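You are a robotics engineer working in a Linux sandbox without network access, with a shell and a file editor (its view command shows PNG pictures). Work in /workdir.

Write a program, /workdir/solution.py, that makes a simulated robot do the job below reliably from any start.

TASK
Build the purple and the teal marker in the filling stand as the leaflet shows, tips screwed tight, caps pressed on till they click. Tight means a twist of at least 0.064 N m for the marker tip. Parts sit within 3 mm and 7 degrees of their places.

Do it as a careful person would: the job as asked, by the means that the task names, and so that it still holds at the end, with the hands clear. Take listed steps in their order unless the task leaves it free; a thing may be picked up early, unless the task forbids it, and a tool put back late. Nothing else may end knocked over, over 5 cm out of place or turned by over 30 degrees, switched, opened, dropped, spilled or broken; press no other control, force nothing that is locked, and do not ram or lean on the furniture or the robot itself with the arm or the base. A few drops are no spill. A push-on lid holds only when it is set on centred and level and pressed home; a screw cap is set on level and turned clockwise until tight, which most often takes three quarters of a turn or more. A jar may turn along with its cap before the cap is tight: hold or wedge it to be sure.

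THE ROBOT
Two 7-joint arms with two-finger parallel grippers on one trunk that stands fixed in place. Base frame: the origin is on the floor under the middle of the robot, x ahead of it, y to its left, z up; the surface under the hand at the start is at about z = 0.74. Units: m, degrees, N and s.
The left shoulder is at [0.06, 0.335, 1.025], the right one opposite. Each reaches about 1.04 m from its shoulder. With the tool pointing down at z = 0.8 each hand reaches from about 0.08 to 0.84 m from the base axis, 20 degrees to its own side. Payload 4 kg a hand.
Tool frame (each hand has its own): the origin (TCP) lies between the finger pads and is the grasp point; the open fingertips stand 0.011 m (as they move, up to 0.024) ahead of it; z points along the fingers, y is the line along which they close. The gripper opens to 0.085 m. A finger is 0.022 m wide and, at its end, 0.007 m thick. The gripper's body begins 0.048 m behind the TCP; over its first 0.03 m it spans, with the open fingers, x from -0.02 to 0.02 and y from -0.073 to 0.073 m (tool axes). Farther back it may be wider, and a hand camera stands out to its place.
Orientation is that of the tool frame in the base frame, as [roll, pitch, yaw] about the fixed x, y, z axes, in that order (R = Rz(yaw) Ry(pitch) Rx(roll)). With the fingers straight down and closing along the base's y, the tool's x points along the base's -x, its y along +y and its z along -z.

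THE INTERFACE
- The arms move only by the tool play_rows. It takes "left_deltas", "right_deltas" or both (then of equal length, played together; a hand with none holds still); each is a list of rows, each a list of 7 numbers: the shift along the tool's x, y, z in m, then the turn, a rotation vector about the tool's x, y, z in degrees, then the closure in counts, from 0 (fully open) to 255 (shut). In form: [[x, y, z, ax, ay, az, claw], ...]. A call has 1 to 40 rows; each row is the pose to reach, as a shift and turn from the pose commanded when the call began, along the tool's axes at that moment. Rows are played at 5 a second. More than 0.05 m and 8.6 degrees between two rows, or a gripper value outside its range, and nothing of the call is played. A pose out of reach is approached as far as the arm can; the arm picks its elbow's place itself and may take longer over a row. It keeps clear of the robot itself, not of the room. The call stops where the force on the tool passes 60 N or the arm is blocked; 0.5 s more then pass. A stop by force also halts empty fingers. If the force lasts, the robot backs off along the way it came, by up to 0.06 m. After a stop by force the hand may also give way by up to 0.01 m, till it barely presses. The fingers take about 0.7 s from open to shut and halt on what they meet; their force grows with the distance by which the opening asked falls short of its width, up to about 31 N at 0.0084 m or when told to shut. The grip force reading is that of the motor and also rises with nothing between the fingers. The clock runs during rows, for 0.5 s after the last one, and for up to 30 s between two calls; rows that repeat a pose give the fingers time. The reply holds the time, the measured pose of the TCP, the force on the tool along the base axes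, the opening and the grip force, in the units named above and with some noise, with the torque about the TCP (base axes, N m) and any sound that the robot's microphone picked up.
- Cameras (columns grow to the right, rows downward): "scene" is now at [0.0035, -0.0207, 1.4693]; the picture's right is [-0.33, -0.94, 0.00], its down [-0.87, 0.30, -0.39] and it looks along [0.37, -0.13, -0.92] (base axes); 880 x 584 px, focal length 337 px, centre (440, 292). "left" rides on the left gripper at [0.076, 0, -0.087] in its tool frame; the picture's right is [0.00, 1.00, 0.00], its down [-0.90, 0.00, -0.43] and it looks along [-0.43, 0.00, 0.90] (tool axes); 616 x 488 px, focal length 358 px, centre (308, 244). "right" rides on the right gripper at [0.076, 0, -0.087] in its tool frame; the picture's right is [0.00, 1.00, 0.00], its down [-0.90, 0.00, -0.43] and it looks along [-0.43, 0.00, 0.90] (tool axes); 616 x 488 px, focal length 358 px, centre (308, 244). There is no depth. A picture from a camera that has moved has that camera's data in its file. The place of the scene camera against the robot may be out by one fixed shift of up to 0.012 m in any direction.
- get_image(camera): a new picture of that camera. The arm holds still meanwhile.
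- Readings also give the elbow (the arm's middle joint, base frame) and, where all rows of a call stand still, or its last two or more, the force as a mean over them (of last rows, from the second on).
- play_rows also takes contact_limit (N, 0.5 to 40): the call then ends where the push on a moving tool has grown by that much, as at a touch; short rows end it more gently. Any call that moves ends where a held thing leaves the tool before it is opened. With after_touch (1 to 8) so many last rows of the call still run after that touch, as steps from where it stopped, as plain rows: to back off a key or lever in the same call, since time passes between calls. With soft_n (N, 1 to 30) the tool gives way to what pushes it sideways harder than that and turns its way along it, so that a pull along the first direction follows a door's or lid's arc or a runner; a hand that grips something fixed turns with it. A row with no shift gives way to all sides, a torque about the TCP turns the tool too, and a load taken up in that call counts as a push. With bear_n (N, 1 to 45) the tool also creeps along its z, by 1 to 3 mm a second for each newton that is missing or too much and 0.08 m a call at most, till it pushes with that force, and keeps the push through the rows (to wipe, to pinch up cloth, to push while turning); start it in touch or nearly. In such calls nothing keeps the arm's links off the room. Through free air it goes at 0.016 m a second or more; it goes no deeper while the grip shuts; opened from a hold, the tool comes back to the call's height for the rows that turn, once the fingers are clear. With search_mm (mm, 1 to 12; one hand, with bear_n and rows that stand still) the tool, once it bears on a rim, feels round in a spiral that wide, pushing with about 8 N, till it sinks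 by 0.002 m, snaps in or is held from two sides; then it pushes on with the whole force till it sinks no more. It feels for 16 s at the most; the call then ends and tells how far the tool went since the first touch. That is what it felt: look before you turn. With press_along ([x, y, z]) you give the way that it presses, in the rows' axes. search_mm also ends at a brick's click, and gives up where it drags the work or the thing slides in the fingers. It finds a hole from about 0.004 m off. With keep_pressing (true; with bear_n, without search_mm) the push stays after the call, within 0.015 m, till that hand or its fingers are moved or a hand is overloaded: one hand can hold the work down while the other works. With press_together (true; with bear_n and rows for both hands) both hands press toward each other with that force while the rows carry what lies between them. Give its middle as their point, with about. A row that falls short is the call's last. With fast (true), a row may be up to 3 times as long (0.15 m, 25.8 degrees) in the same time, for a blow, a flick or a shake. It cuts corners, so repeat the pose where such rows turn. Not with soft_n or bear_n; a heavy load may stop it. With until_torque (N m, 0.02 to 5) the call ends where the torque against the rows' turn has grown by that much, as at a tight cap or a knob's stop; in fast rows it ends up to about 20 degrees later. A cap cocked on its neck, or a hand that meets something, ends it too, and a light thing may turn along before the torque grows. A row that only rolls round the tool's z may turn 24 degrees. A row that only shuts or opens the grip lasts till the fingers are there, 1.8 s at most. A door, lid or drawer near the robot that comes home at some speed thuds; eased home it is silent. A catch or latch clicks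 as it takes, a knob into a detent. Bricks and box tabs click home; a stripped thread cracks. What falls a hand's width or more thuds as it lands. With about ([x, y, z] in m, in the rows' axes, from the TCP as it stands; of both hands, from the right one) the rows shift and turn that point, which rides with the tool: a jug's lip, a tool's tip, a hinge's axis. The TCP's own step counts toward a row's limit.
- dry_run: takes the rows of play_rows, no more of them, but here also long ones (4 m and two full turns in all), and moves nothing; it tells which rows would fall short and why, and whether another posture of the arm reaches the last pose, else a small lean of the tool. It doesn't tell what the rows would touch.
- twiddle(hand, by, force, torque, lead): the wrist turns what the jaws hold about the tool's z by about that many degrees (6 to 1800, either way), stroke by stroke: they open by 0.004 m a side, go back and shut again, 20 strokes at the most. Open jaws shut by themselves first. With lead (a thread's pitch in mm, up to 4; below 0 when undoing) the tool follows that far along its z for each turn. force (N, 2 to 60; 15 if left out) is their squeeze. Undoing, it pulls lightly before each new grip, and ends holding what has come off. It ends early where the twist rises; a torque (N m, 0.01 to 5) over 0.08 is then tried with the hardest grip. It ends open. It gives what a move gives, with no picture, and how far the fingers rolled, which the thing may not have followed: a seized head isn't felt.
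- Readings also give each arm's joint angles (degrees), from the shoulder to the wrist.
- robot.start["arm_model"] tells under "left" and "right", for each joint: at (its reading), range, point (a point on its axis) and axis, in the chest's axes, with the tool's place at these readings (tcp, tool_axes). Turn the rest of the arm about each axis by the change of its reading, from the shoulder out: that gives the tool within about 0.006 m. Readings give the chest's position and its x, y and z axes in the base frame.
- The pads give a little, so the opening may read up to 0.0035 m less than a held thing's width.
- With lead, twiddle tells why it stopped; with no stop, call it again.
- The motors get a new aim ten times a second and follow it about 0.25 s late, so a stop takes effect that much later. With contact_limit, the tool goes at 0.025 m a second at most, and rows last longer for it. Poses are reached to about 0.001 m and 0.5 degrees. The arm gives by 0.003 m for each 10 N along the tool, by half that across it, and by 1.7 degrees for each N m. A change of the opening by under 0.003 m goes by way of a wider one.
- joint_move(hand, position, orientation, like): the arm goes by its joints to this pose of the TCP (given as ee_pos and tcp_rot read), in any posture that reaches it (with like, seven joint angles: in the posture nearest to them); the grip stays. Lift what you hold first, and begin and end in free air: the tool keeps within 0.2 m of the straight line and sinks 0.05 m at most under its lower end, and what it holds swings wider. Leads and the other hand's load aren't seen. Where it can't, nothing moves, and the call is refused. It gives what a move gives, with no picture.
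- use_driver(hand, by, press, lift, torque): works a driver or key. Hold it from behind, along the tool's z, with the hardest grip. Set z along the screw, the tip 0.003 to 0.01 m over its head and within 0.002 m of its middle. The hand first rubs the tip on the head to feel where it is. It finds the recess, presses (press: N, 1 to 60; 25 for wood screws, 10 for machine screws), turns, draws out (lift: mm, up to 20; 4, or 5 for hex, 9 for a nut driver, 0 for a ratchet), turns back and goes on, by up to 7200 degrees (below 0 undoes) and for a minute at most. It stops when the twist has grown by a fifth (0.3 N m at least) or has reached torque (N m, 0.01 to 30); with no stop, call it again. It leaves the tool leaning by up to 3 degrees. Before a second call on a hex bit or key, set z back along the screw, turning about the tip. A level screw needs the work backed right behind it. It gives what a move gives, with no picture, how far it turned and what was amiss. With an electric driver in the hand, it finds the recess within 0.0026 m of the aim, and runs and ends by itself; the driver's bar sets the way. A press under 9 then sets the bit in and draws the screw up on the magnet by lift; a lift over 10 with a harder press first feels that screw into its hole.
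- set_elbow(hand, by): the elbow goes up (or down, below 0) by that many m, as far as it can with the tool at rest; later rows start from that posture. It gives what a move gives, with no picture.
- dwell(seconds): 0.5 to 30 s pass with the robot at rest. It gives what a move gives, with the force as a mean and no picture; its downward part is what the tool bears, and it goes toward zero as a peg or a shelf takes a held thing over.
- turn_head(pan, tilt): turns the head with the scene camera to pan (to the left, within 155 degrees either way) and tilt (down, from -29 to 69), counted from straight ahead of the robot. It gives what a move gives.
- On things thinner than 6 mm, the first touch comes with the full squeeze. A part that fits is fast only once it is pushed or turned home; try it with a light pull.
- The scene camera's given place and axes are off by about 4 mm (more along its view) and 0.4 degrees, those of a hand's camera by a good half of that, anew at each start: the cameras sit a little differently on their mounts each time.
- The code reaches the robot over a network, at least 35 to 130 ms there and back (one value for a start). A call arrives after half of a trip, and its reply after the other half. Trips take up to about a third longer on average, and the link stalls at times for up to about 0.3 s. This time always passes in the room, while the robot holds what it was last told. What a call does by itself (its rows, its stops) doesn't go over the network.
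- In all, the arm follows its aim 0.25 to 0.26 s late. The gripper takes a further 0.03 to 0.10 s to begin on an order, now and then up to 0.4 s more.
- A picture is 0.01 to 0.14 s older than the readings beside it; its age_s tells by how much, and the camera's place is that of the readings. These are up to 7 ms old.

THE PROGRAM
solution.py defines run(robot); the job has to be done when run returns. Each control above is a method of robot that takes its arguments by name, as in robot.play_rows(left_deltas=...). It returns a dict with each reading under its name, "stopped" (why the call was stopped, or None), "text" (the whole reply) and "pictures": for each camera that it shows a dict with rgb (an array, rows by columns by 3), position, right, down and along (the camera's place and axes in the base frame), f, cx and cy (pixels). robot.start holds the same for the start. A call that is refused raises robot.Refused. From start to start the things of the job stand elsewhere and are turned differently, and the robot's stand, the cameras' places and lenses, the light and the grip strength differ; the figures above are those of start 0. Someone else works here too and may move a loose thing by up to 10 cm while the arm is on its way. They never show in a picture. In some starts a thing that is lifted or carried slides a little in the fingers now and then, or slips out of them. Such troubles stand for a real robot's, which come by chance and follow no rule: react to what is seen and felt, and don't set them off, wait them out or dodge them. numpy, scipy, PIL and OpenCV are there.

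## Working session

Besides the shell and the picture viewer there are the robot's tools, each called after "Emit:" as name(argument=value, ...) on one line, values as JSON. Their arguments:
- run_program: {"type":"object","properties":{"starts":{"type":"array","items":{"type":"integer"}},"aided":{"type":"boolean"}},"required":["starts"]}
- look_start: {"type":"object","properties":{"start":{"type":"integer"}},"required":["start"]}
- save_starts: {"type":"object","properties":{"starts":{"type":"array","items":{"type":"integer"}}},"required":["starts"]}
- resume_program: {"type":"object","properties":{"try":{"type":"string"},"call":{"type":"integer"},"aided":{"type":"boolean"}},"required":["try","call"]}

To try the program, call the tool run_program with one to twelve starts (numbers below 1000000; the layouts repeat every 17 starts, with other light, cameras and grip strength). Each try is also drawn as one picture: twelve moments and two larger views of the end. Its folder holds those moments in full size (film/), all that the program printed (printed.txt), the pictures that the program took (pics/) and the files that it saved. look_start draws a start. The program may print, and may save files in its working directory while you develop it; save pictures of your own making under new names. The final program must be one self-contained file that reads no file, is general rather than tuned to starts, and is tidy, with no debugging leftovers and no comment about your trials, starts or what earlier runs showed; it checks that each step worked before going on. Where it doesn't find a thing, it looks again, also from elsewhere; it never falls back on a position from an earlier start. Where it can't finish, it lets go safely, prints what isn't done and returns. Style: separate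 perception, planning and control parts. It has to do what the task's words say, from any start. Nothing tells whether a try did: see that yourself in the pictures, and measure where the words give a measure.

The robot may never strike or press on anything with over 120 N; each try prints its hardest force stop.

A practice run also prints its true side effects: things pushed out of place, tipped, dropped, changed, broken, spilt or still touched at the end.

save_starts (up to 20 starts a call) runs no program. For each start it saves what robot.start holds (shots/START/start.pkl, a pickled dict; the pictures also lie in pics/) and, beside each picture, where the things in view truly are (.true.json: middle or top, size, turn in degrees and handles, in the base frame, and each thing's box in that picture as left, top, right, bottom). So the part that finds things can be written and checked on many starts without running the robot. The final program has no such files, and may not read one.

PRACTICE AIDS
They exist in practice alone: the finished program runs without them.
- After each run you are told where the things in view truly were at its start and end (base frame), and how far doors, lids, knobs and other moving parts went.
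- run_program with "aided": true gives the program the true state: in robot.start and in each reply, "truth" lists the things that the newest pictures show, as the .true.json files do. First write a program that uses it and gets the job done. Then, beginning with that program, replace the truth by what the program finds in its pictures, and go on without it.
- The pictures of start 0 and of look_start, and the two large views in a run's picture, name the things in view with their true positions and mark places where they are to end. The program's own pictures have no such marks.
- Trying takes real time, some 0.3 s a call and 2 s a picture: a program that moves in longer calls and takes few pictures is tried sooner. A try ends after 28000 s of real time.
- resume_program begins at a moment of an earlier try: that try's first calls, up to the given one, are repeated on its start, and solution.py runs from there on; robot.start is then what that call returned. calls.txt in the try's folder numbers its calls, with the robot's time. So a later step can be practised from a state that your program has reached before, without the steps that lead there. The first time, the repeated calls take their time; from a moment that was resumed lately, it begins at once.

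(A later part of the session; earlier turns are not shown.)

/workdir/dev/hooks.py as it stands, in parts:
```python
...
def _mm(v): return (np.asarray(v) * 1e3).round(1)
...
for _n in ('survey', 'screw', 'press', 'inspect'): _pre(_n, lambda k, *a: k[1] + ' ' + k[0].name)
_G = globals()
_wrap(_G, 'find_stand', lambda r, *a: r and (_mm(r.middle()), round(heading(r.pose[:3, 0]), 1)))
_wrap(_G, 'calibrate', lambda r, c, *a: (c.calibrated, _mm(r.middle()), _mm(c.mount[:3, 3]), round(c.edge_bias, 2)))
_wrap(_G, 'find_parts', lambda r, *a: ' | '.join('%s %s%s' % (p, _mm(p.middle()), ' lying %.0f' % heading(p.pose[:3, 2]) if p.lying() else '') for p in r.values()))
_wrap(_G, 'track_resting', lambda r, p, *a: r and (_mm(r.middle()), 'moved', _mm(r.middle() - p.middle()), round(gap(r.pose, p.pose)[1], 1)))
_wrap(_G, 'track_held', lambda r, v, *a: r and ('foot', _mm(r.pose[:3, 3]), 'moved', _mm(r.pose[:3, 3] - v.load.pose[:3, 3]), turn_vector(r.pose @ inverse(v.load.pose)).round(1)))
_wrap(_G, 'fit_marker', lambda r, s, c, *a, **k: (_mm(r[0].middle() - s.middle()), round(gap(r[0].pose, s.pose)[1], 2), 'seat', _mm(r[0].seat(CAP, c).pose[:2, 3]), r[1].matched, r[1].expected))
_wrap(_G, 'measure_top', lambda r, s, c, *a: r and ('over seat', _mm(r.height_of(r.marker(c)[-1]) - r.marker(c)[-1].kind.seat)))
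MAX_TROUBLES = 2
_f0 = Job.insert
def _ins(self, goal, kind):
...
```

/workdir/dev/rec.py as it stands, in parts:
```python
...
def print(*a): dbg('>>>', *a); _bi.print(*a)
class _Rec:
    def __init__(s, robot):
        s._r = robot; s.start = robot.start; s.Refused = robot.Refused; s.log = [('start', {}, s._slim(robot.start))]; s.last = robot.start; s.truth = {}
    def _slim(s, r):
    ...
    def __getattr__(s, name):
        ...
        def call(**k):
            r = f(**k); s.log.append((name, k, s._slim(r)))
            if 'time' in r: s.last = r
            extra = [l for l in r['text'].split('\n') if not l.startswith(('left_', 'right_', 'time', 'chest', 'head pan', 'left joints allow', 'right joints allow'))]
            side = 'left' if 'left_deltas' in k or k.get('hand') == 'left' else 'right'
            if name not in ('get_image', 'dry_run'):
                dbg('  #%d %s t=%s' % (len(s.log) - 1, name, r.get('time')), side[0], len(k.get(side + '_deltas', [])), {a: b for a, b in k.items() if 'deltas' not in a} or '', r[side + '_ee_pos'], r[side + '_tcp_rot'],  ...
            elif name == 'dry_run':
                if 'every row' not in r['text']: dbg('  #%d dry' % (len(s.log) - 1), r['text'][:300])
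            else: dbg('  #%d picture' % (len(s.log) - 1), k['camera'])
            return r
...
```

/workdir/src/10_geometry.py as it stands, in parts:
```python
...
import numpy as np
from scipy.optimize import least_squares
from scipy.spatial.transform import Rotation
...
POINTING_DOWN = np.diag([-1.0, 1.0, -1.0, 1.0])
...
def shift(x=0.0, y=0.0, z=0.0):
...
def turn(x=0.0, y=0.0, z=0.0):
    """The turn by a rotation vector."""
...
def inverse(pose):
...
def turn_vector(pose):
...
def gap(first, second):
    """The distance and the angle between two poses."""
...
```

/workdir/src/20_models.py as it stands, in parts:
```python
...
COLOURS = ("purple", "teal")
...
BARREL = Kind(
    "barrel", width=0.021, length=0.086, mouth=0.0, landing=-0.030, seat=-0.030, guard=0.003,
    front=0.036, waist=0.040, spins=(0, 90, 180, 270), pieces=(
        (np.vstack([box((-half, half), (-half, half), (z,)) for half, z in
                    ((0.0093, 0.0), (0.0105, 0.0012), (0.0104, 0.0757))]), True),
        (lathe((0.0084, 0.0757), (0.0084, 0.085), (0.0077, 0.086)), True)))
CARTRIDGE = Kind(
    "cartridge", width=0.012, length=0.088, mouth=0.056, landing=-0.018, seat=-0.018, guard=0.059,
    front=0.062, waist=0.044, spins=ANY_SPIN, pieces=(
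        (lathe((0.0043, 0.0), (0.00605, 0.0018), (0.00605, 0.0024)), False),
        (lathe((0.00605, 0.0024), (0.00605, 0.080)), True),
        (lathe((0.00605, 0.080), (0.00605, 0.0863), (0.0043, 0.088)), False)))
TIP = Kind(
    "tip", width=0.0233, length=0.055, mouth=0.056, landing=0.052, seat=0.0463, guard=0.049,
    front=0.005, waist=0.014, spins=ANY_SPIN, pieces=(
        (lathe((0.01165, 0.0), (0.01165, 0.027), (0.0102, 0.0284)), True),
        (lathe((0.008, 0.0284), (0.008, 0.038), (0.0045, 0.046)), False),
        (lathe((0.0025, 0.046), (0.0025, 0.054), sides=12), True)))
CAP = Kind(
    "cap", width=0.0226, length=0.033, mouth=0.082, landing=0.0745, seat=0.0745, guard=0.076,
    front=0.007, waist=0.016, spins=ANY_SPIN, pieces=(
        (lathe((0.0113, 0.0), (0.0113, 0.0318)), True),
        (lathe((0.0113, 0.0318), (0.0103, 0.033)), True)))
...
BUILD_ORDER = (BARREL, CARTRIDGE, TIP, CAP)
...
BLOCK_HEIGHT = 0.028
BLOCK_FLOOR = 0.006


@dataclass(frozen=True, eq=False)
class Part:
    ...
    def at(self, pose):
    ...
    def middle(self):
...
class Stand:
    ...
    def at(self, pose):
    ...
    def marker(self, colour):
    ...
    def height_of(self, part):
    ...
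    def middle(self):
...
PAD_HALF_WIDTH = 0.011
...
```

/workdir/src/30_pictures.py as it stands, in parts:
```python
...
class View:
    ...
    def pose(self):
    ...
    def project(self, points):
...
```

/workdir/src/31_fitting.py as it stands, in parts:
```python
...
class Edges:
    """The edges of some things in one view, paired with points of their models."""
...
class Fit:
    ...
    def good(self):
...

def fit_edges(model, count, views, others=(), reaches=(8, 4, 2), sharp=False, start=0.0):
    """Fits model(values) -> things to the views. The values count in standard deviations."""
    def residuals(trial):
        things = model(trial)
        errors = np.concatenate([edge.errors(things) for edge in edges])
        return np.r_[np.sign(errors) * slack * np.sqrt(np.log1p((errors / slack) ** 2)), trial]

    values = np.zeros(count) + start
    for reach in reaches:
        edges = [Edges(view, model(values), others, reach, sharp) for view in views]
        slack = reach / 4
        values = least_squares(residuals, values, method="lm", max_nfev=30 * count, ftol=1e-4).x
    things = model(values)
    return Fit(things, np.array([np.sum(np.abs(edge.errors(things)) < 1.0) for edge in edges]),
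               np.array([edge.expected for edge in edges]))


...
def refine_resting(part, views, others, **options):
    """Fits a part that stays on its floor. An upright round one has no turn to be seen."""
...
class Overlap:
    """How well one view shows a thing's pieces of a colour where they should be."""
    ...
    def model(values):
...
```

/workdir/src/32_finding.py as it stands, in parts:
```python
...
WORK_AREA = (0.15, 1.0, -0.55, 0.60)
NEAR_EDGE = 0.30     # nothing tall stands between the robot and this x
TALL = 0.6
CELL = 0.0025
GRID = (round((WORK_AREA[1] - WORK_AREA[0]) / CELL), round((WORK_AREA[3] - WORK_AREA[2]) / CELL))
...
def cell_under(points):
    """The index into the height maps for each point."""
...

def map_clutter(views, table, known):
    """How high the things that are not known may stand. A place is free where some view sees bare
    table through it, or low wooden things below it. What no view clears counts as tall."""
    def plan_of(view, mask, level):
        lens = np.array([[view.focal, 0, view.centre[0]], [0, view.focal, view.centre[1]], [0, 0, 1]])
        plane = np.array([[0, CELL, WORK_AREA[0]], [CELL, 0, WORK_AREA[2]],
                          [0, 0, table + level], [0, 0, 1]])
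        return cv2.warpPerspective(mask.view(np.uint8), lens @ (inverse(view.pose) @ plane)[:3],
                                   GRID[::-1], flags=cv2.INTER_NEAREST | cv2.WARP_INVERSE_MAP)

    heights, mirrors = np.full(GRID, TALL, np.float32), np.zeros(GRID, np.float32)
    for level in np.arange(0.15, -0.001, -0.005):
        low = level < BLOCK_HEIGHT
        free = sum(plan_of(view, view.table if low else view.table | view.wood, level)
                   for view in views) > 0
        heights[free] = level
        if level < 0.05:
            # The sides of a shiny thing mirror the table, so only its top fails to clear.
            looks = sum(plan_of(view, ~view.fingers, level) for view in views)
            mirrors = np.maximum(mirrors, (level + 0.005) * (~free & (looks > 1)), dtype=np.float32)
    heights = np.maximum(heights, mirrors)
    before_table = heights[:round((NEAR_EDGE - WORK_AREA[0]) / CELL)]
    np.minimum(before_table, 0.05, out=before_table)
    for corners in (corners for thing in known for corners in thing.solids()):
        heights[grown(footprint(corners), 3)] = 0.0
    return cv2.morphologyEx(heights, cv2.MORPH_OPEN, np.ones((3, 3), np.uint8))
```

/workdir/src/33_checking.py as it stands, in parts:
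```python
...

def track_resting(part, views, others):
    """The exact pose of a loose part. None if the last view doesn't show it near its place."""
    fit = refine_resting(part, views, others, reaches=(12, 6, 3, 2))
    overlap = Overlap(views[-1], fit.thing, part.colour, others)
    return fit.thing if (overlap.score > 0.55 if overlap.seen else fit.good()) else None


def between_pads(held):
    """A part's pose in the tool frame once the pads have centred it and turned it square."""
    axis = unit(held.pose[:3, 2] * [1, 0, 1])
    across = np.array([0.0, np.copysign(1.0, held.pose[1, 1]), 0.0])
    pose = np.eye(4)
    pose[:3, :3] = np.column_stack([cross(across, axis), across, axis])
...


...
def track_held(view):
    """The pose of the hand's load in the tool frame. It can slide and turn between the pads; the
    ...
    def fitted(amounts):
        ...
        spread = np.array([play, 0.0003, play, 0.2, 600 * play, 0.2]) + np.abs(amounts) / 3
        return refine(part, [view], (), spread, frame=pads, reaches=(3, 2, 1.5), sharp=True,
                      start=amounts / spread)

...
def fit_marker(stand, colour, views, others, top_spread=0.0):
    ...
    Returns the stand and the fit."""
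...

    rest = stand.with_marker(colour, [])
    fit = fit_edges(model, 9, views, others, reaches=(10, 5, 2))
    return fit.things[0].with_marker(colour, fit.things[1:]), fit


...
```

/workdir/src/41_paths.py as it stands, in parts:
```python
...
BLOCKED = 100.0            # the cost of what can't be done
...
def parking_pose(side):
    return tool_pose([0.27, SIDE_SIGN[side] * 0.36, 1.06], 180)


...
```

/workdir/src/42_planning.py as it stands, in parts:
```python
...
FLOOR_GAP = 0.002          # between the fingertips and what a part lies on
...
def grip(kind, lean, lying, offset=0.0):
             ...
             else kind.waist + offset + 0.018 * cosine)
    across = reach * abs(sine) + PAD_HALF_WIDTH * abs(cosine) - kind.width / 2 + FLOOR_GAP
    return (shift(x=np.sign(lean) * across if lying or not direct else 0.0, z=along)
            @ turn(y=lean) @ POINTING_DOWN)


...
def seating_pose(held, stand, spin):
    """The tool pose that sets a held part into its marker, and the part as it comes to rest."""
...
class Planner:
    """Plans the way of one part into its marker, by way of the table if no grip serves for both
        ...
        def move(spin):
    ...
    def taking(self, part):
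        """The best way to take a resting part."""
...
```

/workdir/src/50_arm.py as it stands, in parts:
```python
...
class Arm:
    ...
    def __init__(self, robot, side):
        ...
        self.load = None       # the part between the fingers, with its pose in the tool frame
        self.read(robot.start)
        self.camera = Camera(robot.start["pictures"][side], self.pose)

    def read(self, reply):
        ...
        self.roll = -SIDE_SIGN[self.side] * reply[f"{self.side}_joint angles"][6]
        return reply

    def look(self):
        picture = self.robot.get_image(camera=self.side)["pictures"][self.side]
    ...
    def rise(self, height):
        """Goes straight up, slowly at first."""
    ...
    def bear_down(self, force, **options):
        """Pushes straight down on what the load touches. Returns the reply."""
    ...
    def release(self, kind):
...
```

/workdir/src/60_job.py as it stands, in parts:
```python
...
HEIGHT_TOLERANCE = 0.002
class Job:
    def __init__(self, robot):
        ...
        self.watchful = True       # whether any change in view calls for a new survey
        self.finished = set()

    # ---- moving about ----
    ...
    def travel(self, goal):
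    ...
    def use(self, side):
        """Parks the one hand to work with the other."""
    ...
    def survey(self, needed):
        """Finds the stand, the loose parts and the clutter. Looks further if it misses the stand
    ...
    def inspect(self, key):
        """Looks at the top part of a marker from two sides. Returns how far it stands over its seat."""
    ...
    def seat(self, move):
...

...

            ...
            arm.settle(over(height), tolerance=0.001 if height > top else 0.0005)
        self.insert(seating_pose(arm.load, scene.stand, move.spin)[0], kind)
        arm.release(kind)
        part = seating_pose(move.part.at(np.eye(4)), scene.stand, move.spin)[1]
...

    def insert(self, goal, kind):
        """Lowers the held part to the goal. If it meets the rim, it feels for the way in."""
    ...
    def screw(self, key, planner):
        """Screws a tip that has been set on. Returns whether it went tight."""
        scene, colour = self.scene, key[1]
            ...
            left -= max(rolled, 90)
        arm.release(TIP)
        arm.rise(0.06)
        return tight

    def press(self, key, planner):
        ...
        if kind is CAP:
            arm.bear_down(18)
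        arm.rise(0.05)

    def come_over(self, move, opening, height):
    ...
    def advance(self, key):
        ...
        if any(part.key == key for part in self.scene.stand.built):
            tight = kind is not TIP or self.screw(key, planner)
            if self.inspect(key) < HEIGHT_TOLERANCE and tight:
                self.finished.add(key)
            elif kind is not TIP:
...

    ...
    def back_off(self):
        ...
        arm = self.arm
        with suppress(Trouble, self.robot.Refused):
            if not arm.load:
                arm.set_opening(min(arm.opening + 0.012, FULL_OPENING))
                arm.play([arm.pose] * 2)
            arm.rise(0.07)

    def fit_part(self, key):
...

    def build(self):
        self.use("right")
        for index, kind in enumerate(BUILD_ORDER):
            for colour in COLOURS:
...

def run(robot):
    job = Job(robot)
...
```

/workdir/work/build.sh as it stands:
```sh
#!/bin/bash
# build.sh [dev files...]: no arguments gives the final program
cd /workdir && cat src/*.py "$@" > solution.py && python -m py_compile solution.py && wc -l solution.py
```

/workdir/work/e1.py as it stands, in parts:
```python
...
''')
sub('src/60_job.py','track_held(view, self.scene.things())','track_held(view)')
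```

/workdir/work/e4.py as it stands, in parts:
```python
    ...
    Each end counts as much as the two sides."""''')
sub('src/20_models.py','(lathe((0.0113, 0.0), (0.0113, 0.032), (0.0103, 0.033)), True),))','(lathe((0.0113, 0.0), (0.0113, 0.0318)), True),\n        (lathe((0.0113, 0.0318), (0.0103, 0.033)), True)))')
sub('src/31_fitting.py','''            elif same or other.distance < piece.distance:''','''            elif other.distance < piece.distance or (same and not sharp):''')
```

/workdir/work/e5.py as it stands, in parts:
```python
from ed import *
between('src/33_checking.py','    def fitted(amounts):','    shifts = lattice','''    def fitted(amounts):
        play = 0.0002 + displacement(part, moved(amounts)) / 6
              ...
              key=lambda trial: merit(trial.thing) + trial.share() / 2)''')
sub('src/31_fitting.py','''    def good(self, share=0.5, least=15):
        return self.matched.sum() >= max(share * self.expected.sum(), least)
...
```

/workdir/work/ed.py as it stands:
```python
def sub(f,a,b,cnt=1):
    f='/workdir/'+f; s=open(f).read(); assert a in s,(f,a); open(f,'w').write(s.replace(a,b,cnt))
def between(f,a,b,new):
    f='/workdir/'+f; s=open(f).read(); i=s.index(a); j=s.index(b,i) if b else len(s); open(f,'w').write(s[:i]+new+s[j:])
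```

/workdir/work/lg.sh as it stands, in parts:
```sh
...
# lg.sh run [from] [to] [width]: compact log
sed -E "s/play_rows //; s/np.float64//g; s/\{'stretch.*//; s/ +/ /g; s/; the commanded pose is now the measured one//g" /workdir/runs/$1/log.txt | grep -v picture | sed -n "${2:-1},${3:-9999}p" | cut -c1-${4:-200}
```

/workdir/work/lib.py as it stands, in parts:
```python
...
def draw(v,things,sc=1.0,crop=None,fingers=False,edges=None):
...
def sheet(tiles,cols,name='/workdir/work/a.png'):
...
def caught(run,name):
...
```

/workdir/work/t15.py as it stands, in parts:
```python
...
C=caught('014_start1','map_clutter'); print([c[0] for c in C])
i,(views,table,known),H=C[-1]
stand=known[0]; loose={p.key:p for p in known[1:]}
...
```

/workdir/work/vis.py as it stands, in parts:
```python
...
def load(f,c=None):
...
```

```bash
cd /workdir/work; cat > e6.py <<'E'
from ed import *
sub('src/31_fitting.py','''def fit_edges(model, count, views, others=(), reaches=(8, 4, 2), sharp=False, start=0.0):
    """Fits model(values) -> things to the views. The values count in standard deviations."""''','''def fit_edges(model, count, views, others=(), reaches=(8, 4, 2), sharp=(), start=0.0):
    """Fits model(values) -> things to the views. The values count in standard deviations.
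    Each round looks so many pixels far: first for where the colour ends, then for sharp edges."""''')
sub('src/31_fitting.py','''    for reach in reaches:
        edges = [Edges(view, model(values), others, reach, sharp) for view in views]''','''    for index, reach in enumerate((*reaches, *sharp)):
        edges = [Edges(view, model(values), others, reach, index >= len(reaches)) for view in views]''')
sub('src/33_checking.py','frame=pads, reaches=(3, 2, 1.5), sharp=True,','frame=pads, reaches=(), sharp=(3, 2, 1.5),')
between('src/33_checking.py','def track_resting','def between_pads','''def track_resting(part, views, others):
    """The exact pose of a loose part. None if the last view doesn't show it near its place."""
    fit = refine_resting(part, views, others, reaches=(12, 6, 3), sharp=(3, 2))
    overlap = Overlap(views[-1], fit.thing, part.colour, others)
    there = overlap.score > 0.7 or fit.good() and (overlap.filled > 0.25 or not overlap.seen)
    return fit.thing if there else None


''')
sub('src/33_checking.py','fit_edges(model, 9, views, others, reaches=(10, 5, 2))','fit_edges(model, 9, views, others, reaches=(10, 5), sharp=(3, 2))')
sub('src/32_finding.py','''    heights = np.maximum(heights, mirrors)
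''','''    heights = with_leaflet(np.maximum(heights, mirrors))
''')
sub('src/32_finding.py','''def map_clutter(''','''def with_leaflet(heights):
    """What runs on to the far side of the table is the leaflet, which leans away from the robot."""
    depths = np.cumprod(heights[::-1] > 0.005, axis=0).sum(0)
    behind = np.arange(-GRID[0], 0)[:, None] + median_filter(depths, 41, mode="nearest")
    return np.where(behind >= 0, 0.01 + LEAFLET_SLOPE * CELL * behind, heights).astype(np.float32)


def map_clutter(''')
sub('src/10_geometry.py','from scipy.optimize','from scipy.ndimage import median_filter\nfrom scipy.optimize')
sub('src/20_models.py','BLOCK_FLOOR = 0.006\n','BLOCK_FLOOR = 0.006\nLEAFLET_SLOPE = 1.5\n')
sub('src/41_paths.py','* 0.36, 1.06]','* 0.33, 1.06]')
E
python e6.py; python t18.py | tail -18 | cut -d' ' -f1-9; sed -i 's/^i,(views,table,known),H=C\[-1\]/i,(views,table,known),H=C[-1]; H=map_clutter(views,table,known); C[-1]=(i,C[-1][1],H); C[1]=(i,C[1][1],map_clutter(*C[1][1]))/' t15.py; python t15.py
```

```text
[14, 23, 68, 158, 387]
[('teal cap', array([737.7, -49.9, 756.3]), np.False_), ('purple cap', array([505.8, -41.7, 751.3]), np.True_)]
l 0 100/6   100/100 100/100 100/100 100/100 100/100 100/100 100/100 100/100 100/100 100/100 100/100
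l 12 100/100 100/100 100/100 100/100 100/100 100/100 100/6   100/100 100/100 100/100 100/100 100/100
l 24 100/100 100/100 100/100 100/100   0/100   0/100   0/100 100/100 100/100 100/100 100/100 100/100
l 35 100/100 100/100 100/100 100/100   0/100 100/100   0/100 100/100 100/100 100/100 100/100 100/100
l 45 100/100 100/100 100/100   1/100   1/100 100/100   1/100   1/100 100/100 100/100 100/100 100/100
l -12 100/6   100/100 100/100 100/100 100/100 100/100 100/100 100/100 100/100 100/100 100/100 100/100
l -24   1/100 100/100 100/100 100/100 100/100 100/100 100/100 100/100 100/100 100/100   1/100 100/100
l -35   1/100 100/100 100/100 100/100 100/100 100/100 100/100 100/100 100/100 100/100   1/100 100/100
l -45   1/100   1/100 100/100 100/100 100/100 100/100 100/100 100/100 100/100   1/100   1/100 100/100
r 0 100/6   100/100 100/100 100/100 100/100 100/100 100/100 100/100 100/100 100/100 100/100 100/100
r 12 100/100 100/100 100/100 100/100 100/100 100/100   1/6     0/100   1/100 100/100 100/100 100/100
r 24 100/100 100/100 100/100 100/100 100/100   0/100   0/100   1/100   0/100   1/100 100/100 100/100
r 35 100/100 100/100 100/100 100/100 100/100   0/100 100/100 100/100   0/100   1/100 100/100 100/100
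r 45 100/100 100/100 100/100 100/100 100/100   0/100   2/100 100/100   1/100   0/100 100/100 100/100
r -12 100/6   100/100   2/100 100/100 100/100 100/100 100/100 100/100 100/100 100/100 100/100 100/100
r -24   1/100 100/100   1/100   1/100 100/100 100/100 100/100 100/100 100/100 100/100 100/100   0/100
r -35 100/100 100/100   0/100   1/100 100/100 100/100 100/100 100/100 100/100 100/100 100/100   0/100
r -45   2/100 100/100   1/100   0/100 100/100 100/100 100/100 100/100 100/100 100/100 100/100   0/100Traceback (most recent call last):
  File "/workdir/work/t18.py", line 3, in <module>
    f=refine_resting(p,vs,o,reaches=(12,6,3,2)); g=refine_resting(f.thing,vs,o,reaches=(3,2),sharp=True)
                                                   ~~~~~~~~~~~~~~^^^^^^^^^^^^^^^^^^^^^^^^^^^^^^^^^^^^^^^
  File "<string>", line 653, in refine_resting
  File "<string>", line 643, in refine
  File "<string>", line 625, in fit_edges
TypeError: Value after * must be an iterable, not bool
```

View /workdir/work/a.png

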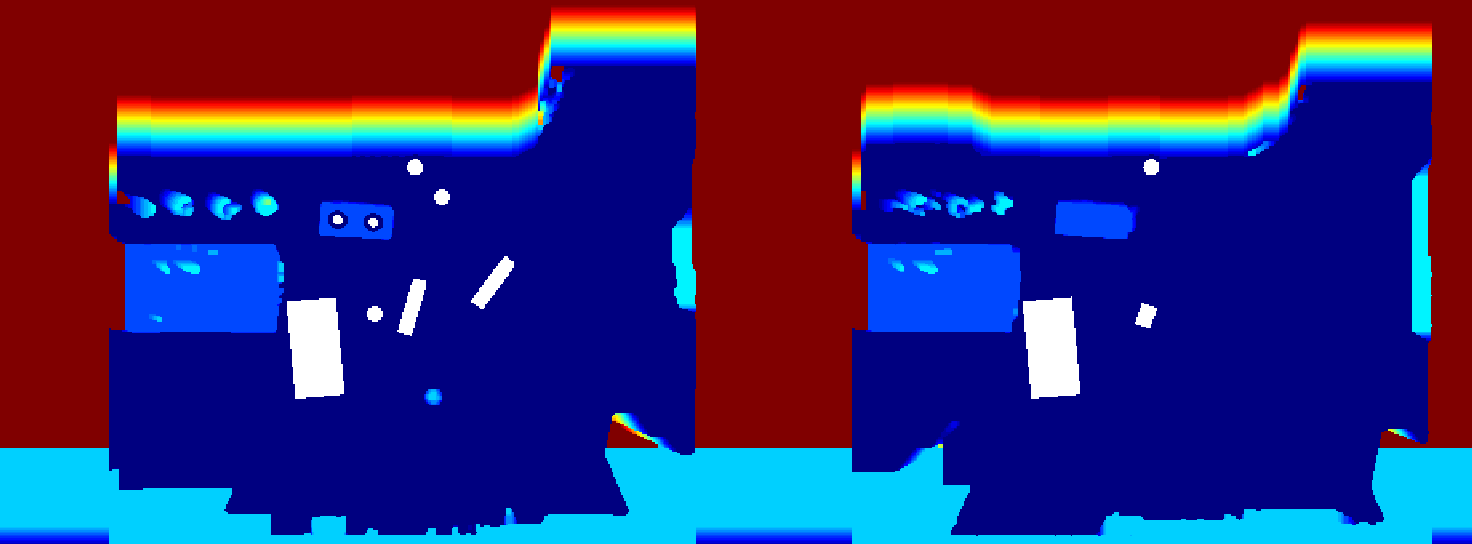

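```bash
cd /workdir/work; cat > t19.py <<'E'
from lib import *
C=caught('014_start1','map_clutter')
i,(views,table,known),H=C[1]
tiles=[]
for v in views[:1]+views[2:4]:
    im=draw(v,[],480,(v.project(np.array([0.755,-0.05,table])),40))
    c=v.project(np.array([0.755,-0.05,table]))
    for x in (0.75,0.76,0.77):
        p=(v.project(np.array([[x,-0.09,table],[x,-0.07,table]]))-(c-40))*6
        cv2.line(im,tuple(p[0].astype(int)),tuple(p[1].astype(int)),(0,0,255),1)
    tiles.append(im)
sheet(tiles,3)
E
python t19.py
```

```text
(no output)
```

View /workdir/work/a.png

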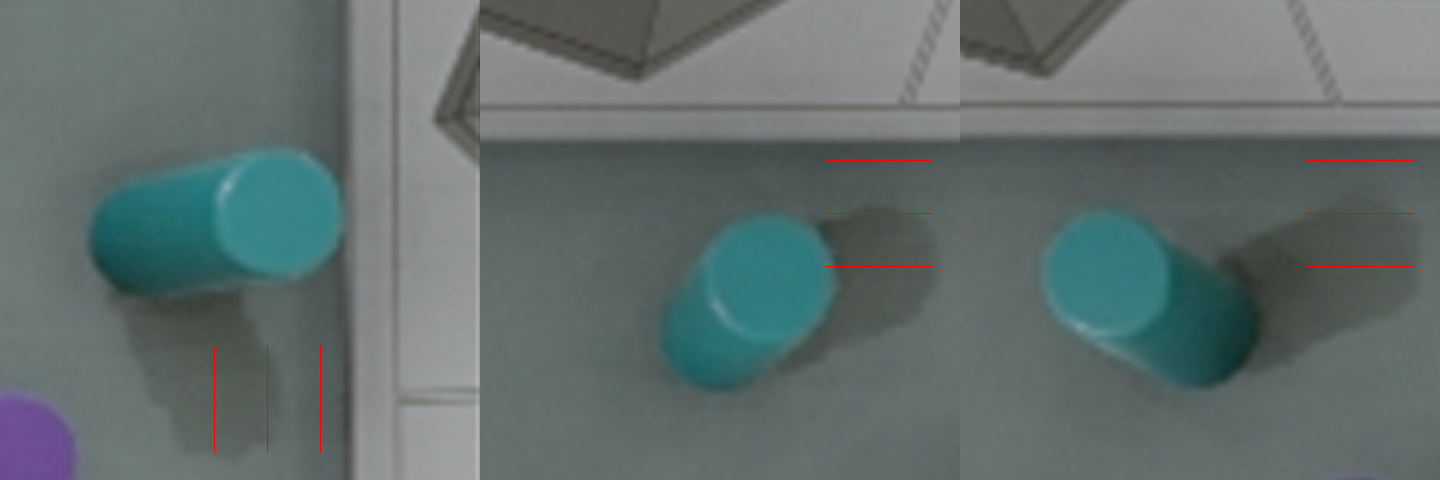

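```bash
cd /workdir/work; cat > e7.py <<'E'
from ed import *
between('src/32_finding.py','def with_leaflet','def map_clutter','''def behind_leaflet(heights):
    """How far each cell lies behind the foot of the leaflet, which leans at the table's far side."""
    depths = np.cumprod(heights[::-1] > 0.005, axis=0).sum(0)
    return CELL * (np.arange(-GRID[0], 0)[:, None] + median_filter(depths, 41, mode="nearest"))


''')
sub('src/32_finding.py','''    heights = with_leaflet(np.maximum(heights, mirrors))
''','''    behind = behind_leaflet(heights)
    heights = np.maximum(heights, mirrors * (behind < -0.035))
    heights[behind >= 0] = 0.005 + LEAFLET_SLOPE * behind[behind >= 0]
''')
sub('src/42_planning.py','''    across = reach * abs(sine) + PAD_HALF_WIDTH * abs(cosine) - kind.width / 2 + FLOOR_GAP
    return (shift(x=np.sign(lean) * across if lying or not direct else 0.0, z=along)
            @ turn(y=lean) @ POINTING_DOWN)
''','''    across = (reach * abs(sine) / 2 if direct and not lying else
              reach * abs(sine) + PAD_HALF_WIDTH * abs(cosine) - kind.width / 2 + FLOOR_GAP)
    return shift(x=np.sign(lean) * across, z=along) @ turn(y=lean) @ POINTING_DOWN
''')
# sounds, clicks, order
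sub('src/50_arm.py','''        self.read(robot.start)
''','''        self.snaps = 0         # how often something has been heard to snap home
        self.read(robot.start)
''')
sub('src/50_arm.py','''        return reply

    def look''','''        self.snaps += "snap" in str(reply.get("heard"))
        return reply

    def look''')
sub('src/60_job.py','''        self.finished = set()
''','''        self.fast = set()          # the tips that went tight and the caps that were pressed home
        self.finished = set()
''')
sub('src/60_job.py','''        self.insert(seating_pose(arm.load, scene.stand, move.spin)[0], kind)
''','''        snaps = arm.snaps
        self.insert(seating_pose(arm.load, scene.stand, move.spin)[0], kind)
        if kind is CAP and arm.snaps > snaps:
            self.fast.add(move.part.key)
''')
sub('src/60_job.py','''        """Screws a tip that has been set on. Returns whether it went tight."""''','''        """Screws a tip that has been set on until it is tight."""''')
sub('src/60_job.py','''        arm.release(TIP)
        arm.rise(0.06)
        return tight
''','''        if tight:
            self.fast.add(key)
        arm.release(TIP)
        arm.rise(0.06)
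''')
sub('src/60_job.py','''            arm.bear_down(18)
''','''            arm.bear_down(18)
            self.fast.add(key)
''')
sub('src/60_job.py','''            tight = kind is not TIP or self.screw(key, planner)
            if self.inspect(key) < HEIGHT_TOLERANCE and tight:
''','''            if kind is TIP:
                self.screw(key, planner)
            if self.inspect(key) < HEIGHT_TOLERANCE and (key in self.fast or kind in (BARREL, CARTRIDGE)):
''')
between('src/60_job.py','    def build(self):','def run(robot)','''    def difficulty(self, key):
        part = self.scene.loose.get(key)
        return Planner(self.scene, key, self.arm.side).taking(part).cost if part else BLOCKED

    def build(self):
        """Takes the leaflet's steps in order. In each, the part that is easier to get at comes first."""
        self.use("right")
        colours = COLOURS
        for kind in BUILD_ORDER:
            for colour in sorted(colours, key=lambda colour: self.difficulty((kind, colour))):
                self.fit_part((kind, colour))
            colours = [colour for colour in colours if (kind, colour) in self.finished]
        with suppress(Trouble, self.robot.Refused):
            self.travel(parking_pose(self.arm.side))


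''')
sub('src/60_job.py','''        self.use("right")
        colours''','''        with suppress(Trouble, self.robot.Refused):
            self.use("right")
            self.survey((BARREL, COLOURS[0]))
        colours''')
sub('dev/rec.py',"side = 'left' if 'left_deltas' in k or k.get('hand') == 'left' else 'right'","side = s.side = s.side if name == 'dwell' else 'left' if 'left_deltas' in k or k.get('hand') == 'left' or k.get('camera') == 'left' else 'right'")
sub('dev/rec.py',"s.truth = {}","s.truth = {}; s.side = 'right'; globals()['REC'] = s")
sub('dev/rec.py',"            if 'time' in r: s.last = r\n","            if 'time' in r: s.last = r\n            if name == 'get_image': s.truth = r.get('truth', [])\n")
E
python e7.py; python t15.py
python - <<'E'
s=open('/workdir/dev/hooks.py').read()
s=s.replace("MAX_TROUBLES = 2\n","MAX_TROUBLES = 4\n")
s=s.replace("_G = globals()\n","""_G = globals()
_NAMES={'barrel':'marker barrel','cartridge':'ink cartridge','tip':'marker tip','cap':'marker cap'}
def _true(p, R=np.eye(3)):
    T = [t for t in REC.truth if t['name'] == _NAMES[p.kind.name]]
    if not T: return ''
    t = min(T, key=lambda t: np.linalg.norm(np.array(t['centre']) - p.middle()))
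    return 'TRUE-EST %s tilt %s/%.0f' % (_mm((np.array(t['centre']) - p.middle()) @ R), t['tilt'], np.degrees(np.arccos(np.clip(p.pose[2, 2], -1, 1))))
""")
s=s.replace("round(gap(r.pose, p.pose)[1], 1)))","round(gap(r.pose, p.pose)[1], 1), _true(r)))")
s=s.replace("turn_vector(r.pose @ inverse(v.load.pose)).round(1)))","turn_vector(r.pose @ inverse(v.load.pose)).round(1), np.round(np.hstack(track_held.info), 2), _true(r.at(v.tool @ r.pose), v.tool[:3, :3])))")
s=s.replace("'over seat', _mm(r.height_of(r.marker(c)[-1]) - r.marker(c)[-1].kind.seat)))","'over seat', _mm(r.height_of(r.marker(c)[-1]) - r.marker(c)[-1].kind.seat), _true(r.marker(c)[-1])))")
open('/workdir/dev/hooks.py','w').write(s)
E
sed -i 's/s\/np.float64\/\/g;/s\/np.float64\/\/g; s\/array\/\/g;/' lg.sh
./build.sh dev/rec.py dev/hooks.py
```

```text
[14, 23, 68, 158, 387]
[('teal cap', array([737.7, -49.9, 756.3]), np.False_), ('purple cap', array([505.8, -41.7, 751.3]), np.True_)]
l 0 100/100 100/100 100/100 100/100 100/100 100/100 100/100 100/100 100/100 100/100 100/100 100/100
l 12 100/100 100/100 100/100 100/100 100/100 100/100 100/100 100/100 100/100 100/100 100/100 100/100
l 24 100/100 100/100 100/100 100/100   0/100   0/100   0/100 100/100 100/100 100/100 100/100 100/100
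l 35 100/100 100/100 100/100 100/100   0/100 100/100   0/100   1/100 100/100 100/100 100/100 100/100
l 45 100/100 100/100 100/100   1/100   1/100 100/100   1/100   1/100 100/100 100/100 100/100 100/100
l -12 100/100 100/100 100/100 100/100 100/100 100/100 100/100 100/100 100/100 100/100 100/100 100/100
l -24   1/100 100/100 100/100 100/100 100/100 100/100 100/100 100/100 100/100 100/100   1/100 100/100
l -35   1/100   1/100 100/100 100/100 100/100 100/100 100/100 100/100 100/100 100/100   1/100 100/100
l -45   1/100   1/100 100/100 100/100 100/100 100/100 100/100 100/100 100/100   1/100   1/100 100/100
r 0 100/100 100/100 100/100 100/100 100/100 100/100 100/100 100/100 100/100 100/100 100/100 100/100
r 12 100/100 100/100 100/100 100/100 100/100 100/100   1/100   0/100   1/100 100/100 100/100 100/100
r 24 100/100 100/100 100/100 100/100 100/100   0/100   0/100   1/100   0/100   1/100 100/100 100/100
r 35 100/100 100/100 100/100 100/100 100/100   0/100 100/100 100/100   0/100   1/100 100/100 100/100
r 45 100/100 100/100 100/100 100/100 100/100   0/100   2/100 100/100   1/100   0/100 100/100 100/100
r -12 100/100 100/100   1/100 100/100 100/100 100/100 100/100 100/100 100/100 100/100 100/100 100/100
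r -24   1/100 100/100   1/100   1/100 100/100 100/100 100/100 100/100 100/100 100/100 100/100   0/100
r -35 100/100 100/100   0/100   1/100 100/100 100/100 100/100 100/100 100/100 100/100 100/100   0/100
r -45   2/100 100/100   1/100   0/100 100/100 100/100 100/100 100/100 100/100 100/100 100/100   0/100
1953 solution.py
```

```bash
cd /workdir/work; cat > t20.py <<'E'
from lib import *
np.set_printoptions(linewidth=250)
C=caught('014_start1','map_clutter')
for j in (1,-1):
    i,(views,table,known),H=C[j]; H=map_clutter(views,table,known)
    r,c=cell_under(np.array([0.738,-0.05,0]))
    print((H[r+22:r-2:-1,c-14:c+15]*1000).round().astype(int))
E
python t20.py
```

```text
[[31 31 31 31 31 31 31 31 31 31 31 31 31 31 31 31 31 31 31 31 31 31 31 31 31 31 31 31 31]
 [28 28 28 28 28 28 28 28 28 28 28 28 28 28 28 28 28 28 28 28 28 28 28 28 28 28 28 28 28]
 [24 24 24 24 24 24 24 24 24 24 24 24 24 24 24 24 24 24 24 24 24 24 24 24 24 24 24 24 24]
 [20 20 20 20 20 20 20 20 20 20 20 20 20 20 20 20 20 20 20 20 20 20 20 20 20 20 20 20 20]
 [16 16 16 16 16 16 16 16 16 16 16 16 16 16 16 16 16 16 16 16 16 16 16 16 16 16 16 16 16]
 [12 12 12 12 12 12 12 12 12 12 12 12 12 12 12 12 12 12 12 12 12 12 12 12 12 12 12 12 12]
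 [ 9  9  9  9  9  9  9  9  9  9  9  9  9  9  9  9  9  9  9  9  9  9  9  9  9  9  9  9  9]
 [ 5  5  5  5  5  5  5  5  5  5  5  5  5  5  5  5  5  5  5  5  5  5  5  5  5  5  5  5  5]
 [ 0  0  0  0  0  0  0  0  0  0  0  0  0  0  0  0  0  0  0  0  0  0  0  0  0  0  0  0  0]
 [ 0  0  0  0  0  0  0  0  0  0  0  0  0  0  0  0  0  0  0  0  0  0  0  0  0  0  0  0  0]
 [ 0  0  0  0  0  0  0  0  0  0  0  0  0  0  0  0  0  0  0  0  0  0  0  0  0  0  0  0  0]
 [ 0  0  0  0  0  0  0  0  0  0  0  0  0  0  0  0  0  0  0  0  0  0  0  0  0  0  0  0  0]
 [ 0  0  0  0  0  0  0  0  0  0  0  0  0  0  0  0  0  0  0  0  0  0  0  0  0  0  0  0  0]
 [ 0  0  0  0  0  0  0  0  0  0  0  0  0  0  0  0  0  0  0  0  0  0  0  0  0  0  0  0  0]
 [ 0  0  0  0  0  0  0  0  0  0  0  0  0  0  0  0  0  0  0  0  0  0  0  0  0  0  0  0  0]
 [ 0  0  0  0  0  0  0  0  0  0  0  0  0  0  0  0  0  0  0  0  0  0  0  0  0  0  0  0  0]
 [ 0  0  0  0  0  0  0  0  0  0  0  0  0  0  0  0  0  0  0  0  0  0  0  0  0  0  0  0  0]
 [ 0  0  0  0  0  0  0  0  0  0  0  0  0  0  0  0  0  0  0  0  0  0  0  0  0  0  0  0  0]
 [ 0  0  0  0  0  0  0  0  0  0  0  0  0  0  0  0  0  0  0  0  0  0  0  0  0  0  0  0  0]
 [ 0  0  0  0  0  0  0  0  0  0  0  0  0  0  0  0  0  0  0  0  0  0  0  0  0  0  0  0  0]
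 [ 0  0  0  0  0  0  0  0  0  0  0  0  0  0  0  0  0  0  0  0  0  0  0  0  0  0  0  0  0]
 [ 0  0  0  0  0  0  0  0  0  0  0  0  0  0  0  0  0  0  0  0  0  0  0  0  0  0  0  0  0]
 [ 0  0  0  0  0  0  0  0  0  0  0  0  0  0  0  0  0  0  0  0  0  0  0  0  0  0  0  0  0]
 [ 0  0  0  0  0  0  0  0  0  0  0  0  0  0  0  0  0  0  0  0  0  0  0  0  0  0  0  0  0]]
[[ 28  28  28  28 600 600 600 600 600 600 600  65  55  55  20   5   5  10  15  20  20  25  55  55  55  65  65  65  65]
 [ 24  24  24  24 600 600 600 600 600 600 600  65  60  55  20  15  10  10  15  20  25  25  30  35  55  65  65  65  65]
 [ 20  20  20  20 600 600 600 600 600 600  70  65  60  55  40  25  20  15  20  20  25  30  30  35  40  65  65  70  70]
 [ 16  16  16  16 600 600 600 600 600 600  70  65  60  50  45  30  30  20  20  20  25  30  30  40  40  45  65  70  75]
 [ 12  12  12  12 600 600 600 600 600  75  70  65  55  50  50  45  35  30  25  25  25  30  30  40  45  45  50  70  80]
 [  9   9   9   9 600 600 600 600  80  75  70  60  55  55  50  50  45  40  35  30  30  30  35  40  45  45  50  55  80]
 [  5   5   5   5 600 600 600  85  80  75  70  60  55  55  55  55  55  50  45  40  35  35  35  40  45  50  50  55  80]
 [  0   0   0   0  55  55  55  55  55  55  55  55  55  55  55  55  55  55  55  45  40  40  40  40  45  50  55  55  55]
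 [  0   0   0   0  55  55  55  55  55  55  55  55  55  55  55  55  55  55  55  55  50  45  45  45  45  50  55  55  55]
 [  0   0   0   0  55  55  55  55  55  55  55  55  55  55  55  55  55  55  55  55  55  55  50  50  50  50  55  55  55]
 [  0   0   0   0  55  55  55  55  55  55  55  55  55  55  55  55  55  55  55  55  55  55  55  55  50  55  55  55  55]
 [  0   0   0   0  55  55  55  55  55  55  55  55  55  55  55  55  55  55  55  55  55  55  55  55  55  55  55  55  55]
 [  0   0   0   0  55  55  55  55  55  55  55  55  55  55  55  55  55  55  55  55  55  55  55  55  55  55  55  55  55]
 [  0   0   0   0  55  55  55  55  55  55  55  55  55  55  55  55  55  55  55  55  55  55  55  55  55  55  55  55  55]
 [  0   0   0   0  55  55  55  55  55  55  55  55  55   0   0   0  55  55  55  55  55  55  55  55  55  55  55  55  55]
 [  0   0   0   0  55  55  55   5   5   5   0   0   0   0   0   0   0   0   0   0   0   0   0   0   0   0   0   0   0]
 [  0   0   0   0   0   5   5   5   5   5   0   0   0   0   0   0   0   0   0   0   0   0   0   0   0   0   0   0   0]
 [  0   0   0   0   0   0   0   0   0   0   0   0   0   0   0   0   0   0   0   0   0   0   0   0   0   0   0   0   0]
 [  0   0   0   0   0   0   0   0   0   0   0   0   0   0   0   0   0   0   0   0   0   0   0   0   0   0   0   0   0]
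 [  0   0   0   0   0   0   0   0   0   0   0   0   0   0   0   0   0   0   0   0   0   0   0   0   0   0   0   0   0]
 [  0   0   0   0   0   0   0   0   0   0   0   0   0   0   0   0   0   0   0   0   0   0   0   0   0   0   0   0   0]
 [  0   0   0   0   0   0   0   0   0   0   0   0   0   0   0   0   0   0   0   0   0   0   0   0   0   0   0   0   0]
 [  0   0   0   0   0   0   0   0   0   0   0   0   0   0   0   0   0   0   0   0   0   0   0   0   0   0   0   0   0]
 [  0   0   0   0   0   0   0   0   0   0   0   0   0   0   0   0   0   0   0   0   0   0   0   0   0   0   0   0   0]]
```

```bash
cd /workdir/work; cat > e8.py <<'E'
from ed import *
between('src/32_finding.py','    depths = np.cumprod','def map_clutter','''    inward = heights[:round((FAR_PART - WORK_AREA[0]) / CELL):-1]
    depths = 1 + np.cumsum(np.where(inward > 0.002, 1, -2), axis=0).argmax(0)
    return CELL * (np.arange(-GRID[0], 0)[:, None] + median_filter(depths, 61, mode="nearest"))


''')
sub('src/32_finding.py','TALL = 0.6','FAR_PART = 0.70      # the leaflet stands beyond this x\nTALL = 0.6')
E
python e8.py; python t20.py | cut -c1-120 | tail -24 | head -14;  python t15.py | tail -9; ./build.sh dev/rec.py dev/hooks.py
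```

```text
[[28 28 28 28 28 28 28 28 28 28 28 28 28 28 28 28 28 28 28 28 28 28 28 28 28 28 28 28 28]
 [24 24 24 24 24 24 24 24 24 24 24 24 24 24 24 24 24 24 24 24 24 24 24 24 24 24 24 24 24]
 [20 20 20 20 20 20 20 20 20 20 20 20 20 20 20 20 20 20 20 20 20 20 20 20 20 20 20 20 20]
 [16 16 16 16 16 16 16 16 16 16 16 16 16 16 16 16 16 16 16 16 16 16 16 16 16 16 16 16 16]
 [12 12 12 12 12 12 12 12 12 12 12 12 12 12 12 12 12 12 12 12 12 12 12 12 12 12 12 12 12]
 [ 9  9  9  9  9  9  9  9  9  9  9  9  9  9  9  9  9  9  9  9  9  9  9  9  9  9  9  9  9]
 [ 5  5  5  5  5  5  5  5  5  5  5  5  5  5  5  5  5  5  5  5  5  5  5  5  5  5  5  5  5]
 [ 0  0  0  0  0  0  0  0  0  0  0  0  0  0  0  0  0  0  0  0  0  0  0  0  0  0  0  0  0]
 [ 0  0  0  0  0  0  0  0  0  0  0  0  0  0  0  0  0  0  0  0  0  0  0  0  0  0  0  0  0]
 [ 0  0  0  0  0  0  0  0  0  0  0  0  0  0  0  0  0  0  0  0  0  0  0  0  0  0  0  0  0]
 [ 0  0  0  0  0  0  0  0  0  0  0  0  0  0  0  0  0  0  0  0  0  0  0  0  0  0  0  0  0]
 [ 0  0  0  0  0  0  0  0  0  0  0  0  0  0  0  0  0  0  0  0  0  0  0  0  0  0  0  0  0]
 [ 0  0  0  0  0  0  0  0  0  0  0  0  0  0  0  0  0  0  0  0  0  0  0  0  0  0  0  0  0]
 [ 0  0  0  0  0  0  0  0  0  0  0  0  0  0  0  0  0  0  0  0  0  0  0  0  0  0  0  0  0]
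r 0 100/0   100/0   100/1   100/1   100/1   100/2   100/6   100/2   100/1   100/1   100/1   100/0  
r 12 100/6   100/2   100/2   100/1   100/1   100/0     1/0     0/0     1/1   100/1   100/2   100/2  
r 24 100/100 100/100 100/100 100/2   100/1     0/0     0/0     1/0     0/1     1/2   100/100 100/100
r 35 100/100 100/100 100/100 100/6   100/0     0/0   100/0   100/0     0/0     1/6   100/100 100/100
r 45 100/100 100/100 100/100 100/100 100/0     0/0     2/0   100/1     1/0     0/100 100/100 100/100
r -12 100/0   100/0     1/1   100/1   100/2   100/100 100/100 100/100 100/2   100/1   100/1   100/0  
r -24   1/0   100/0     1/1     1/2   100/100 100/100 100/100 100/100 100/100 100/2   100/1     0/0  
r -35 100/0   100/0     0/0     1/6   100/100 100/100 100/100 100/100 100/100 100/6   100/6     0/6  
r -45   2/2   100/2     1/2     0/100 100/100 100/100 100/100 100/100 100/100 100/100 100/100   0/100
1955 solution.py
```

Emit:
run_program(starts=[1,0], aided=true)

```text
start 1: the program ran to its end; ended at 777 s after 328 calls; force stops 0; side effects: none; picture: runs/015_start1/film.png
truly, at the start (base frame, m): filling stand middle [0.456, 0.106, 0.759], turned 5.0 degrees; marker barrel middle [0.52, -0.045, 0.751], turned -107.0 degrees; ink cartridge middle [0.652, 0.016, 0.79], turned -94.0 degrees; marker barrel middle [0.558, -0.172, 0.751], turned -127.0 degrees; ink cartridge middle [0.656, 0.072, 0.79], turned -94.0 degrees; marker tip middle [0.509, 0.013, 0.767], turned 67.0 degrees; marker cap middle [0.692, -0.092, 0.756], turned 74.0 degrees; marker tip middle [0.379, -0.078, 0.767], turned 112.0 degrees; marker cap middle [0.738, -0.05, 0.756], turned 130.0 degrees; communion board middle [0.55, 0.295, 0.752], turned -90.0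 degrees; communion cup middle [0.675, 0.25, 0.759], turned -90.0 degrees; communion cup middle [0.68, 0.315, 0.759], turned -90.0 degrees; communion cup middle [0.68, 0.185, 0.759], turned -90.0 degrees; communion cup middle [0.675, 0.38, 0.759], turned -90.0 degrees; flask cap middle [0.515, 0.485, 0.748], turned 90.0 degrees; juice flask middle [0.605, 0.485, 0.779], turned -90.0 degrees
truly, at the end (base frame, m): filling stand middle [0.454, 0.105, 0.759], turned 3.0 degrees; marker barrel middle [0.414, 0.103, 0.791], turned -87.0 degrees; ink cartridge middle [0.414, 0.103, 0.804], turned -136.0 degrees; marker barrel middle [0.494, 0.107, 0.791], turned 3.0 degrees; marker tip middle [0.414, 0.103, 0.852], turned 85.0 degrees; marker cap middle [0.414, 0.103, 0.869], turned 78.0 degrees; marker tip middle [0.494, 0.107, 0.852], turned 21.0 degrees; marker cap middle [0.494, 0.107, 0.869], turned 111.0 degrees; communion board middle [0.55, 0.295, 0.752], turned -90.0 degrees; flask cap middle [0.515, 0.485, 0.748], turned 90.0 degrees
teal tip: it slipped out of the fingers
teal cap: the stand is not where it was
Both markers are built.

start 0: the program ran to its end; ended at 716 s after 296 calls; force stops 0; side effects: none; picture: runs/015_start0/film.png
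truly, at the start (base frame, m): filling stand middle [0.428, 0.077, 0.759], turned 178.0 degrees; marker barrel middle [0.472, -0.019, 0.751], turned -82.0 degrees; ink cartridge middle [0.66, -0.006, 0.79], turned -69.0 degrees; marker barrel middle [0.54, -0.123, 0.751], turned -102.0 degrees; ink cartridge middle [0.64, 0.047, 0.79], turned -69.0 degrees; marker tip middle [0.696, -0.086, 0.767], turned -105.0 degrees; marker cap middle [0.619, -0.081, 0.756], turned -79.0 degrees; marker tip middle [0.731, 0.063, 0.767], turned 117.0 degrees; marker cap middle [0.641, -0.256, 0.756], turned 163.0 degrees; communion board middle [0.55, 0.295, 0.752], turned -90.0 degrees; communion cup middle [0.68, 0.185, 0.759], turned -90.0 degrees; communion cup middle [0.675, 0.25, 0.759], turned -90.0 degrees; cartridge block middle [0.65, 0.02, 0.754], turned -69.0 degrees; communion cup middle [0.68, 0.315, 0.759], turned -90.0 degrees; communion cup middle [0.675, 0.38, 0.759], turned -90.0 degrees; brass cross middle [0.69, 0.445, 0.792], turned -90.0 degrees
truly, at the end (base frame, m): filling stand middle [0.423, 0.077, 0.759], turned 175.0 degrees; marker barrel middle [0.463, 0.074, 0.791], turned -5.0 degrees; marker barrel middle [0.384, 0.081, 0.791], turned -95.0 degrees; marker tip middle [0.463, 0.074, 0.852], turned -140.0 degrees; marker cap middle [0.463, 0.074, 0.869], turned -24.0 degrees; marker tip middle [0.384, 0.081, 0.852], turned 158.0 degrees; marker cap middle [0.384, 0.081, 0.869], turned 113.0 degrees; communion board middle [0.55, 0.295, 0.752], turned -90.0 degrees; flask cap middle [0.515, 0.485, 0.748], turned 90.0 degrees
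purple barrel: it does not go in
Both markers are built.
```

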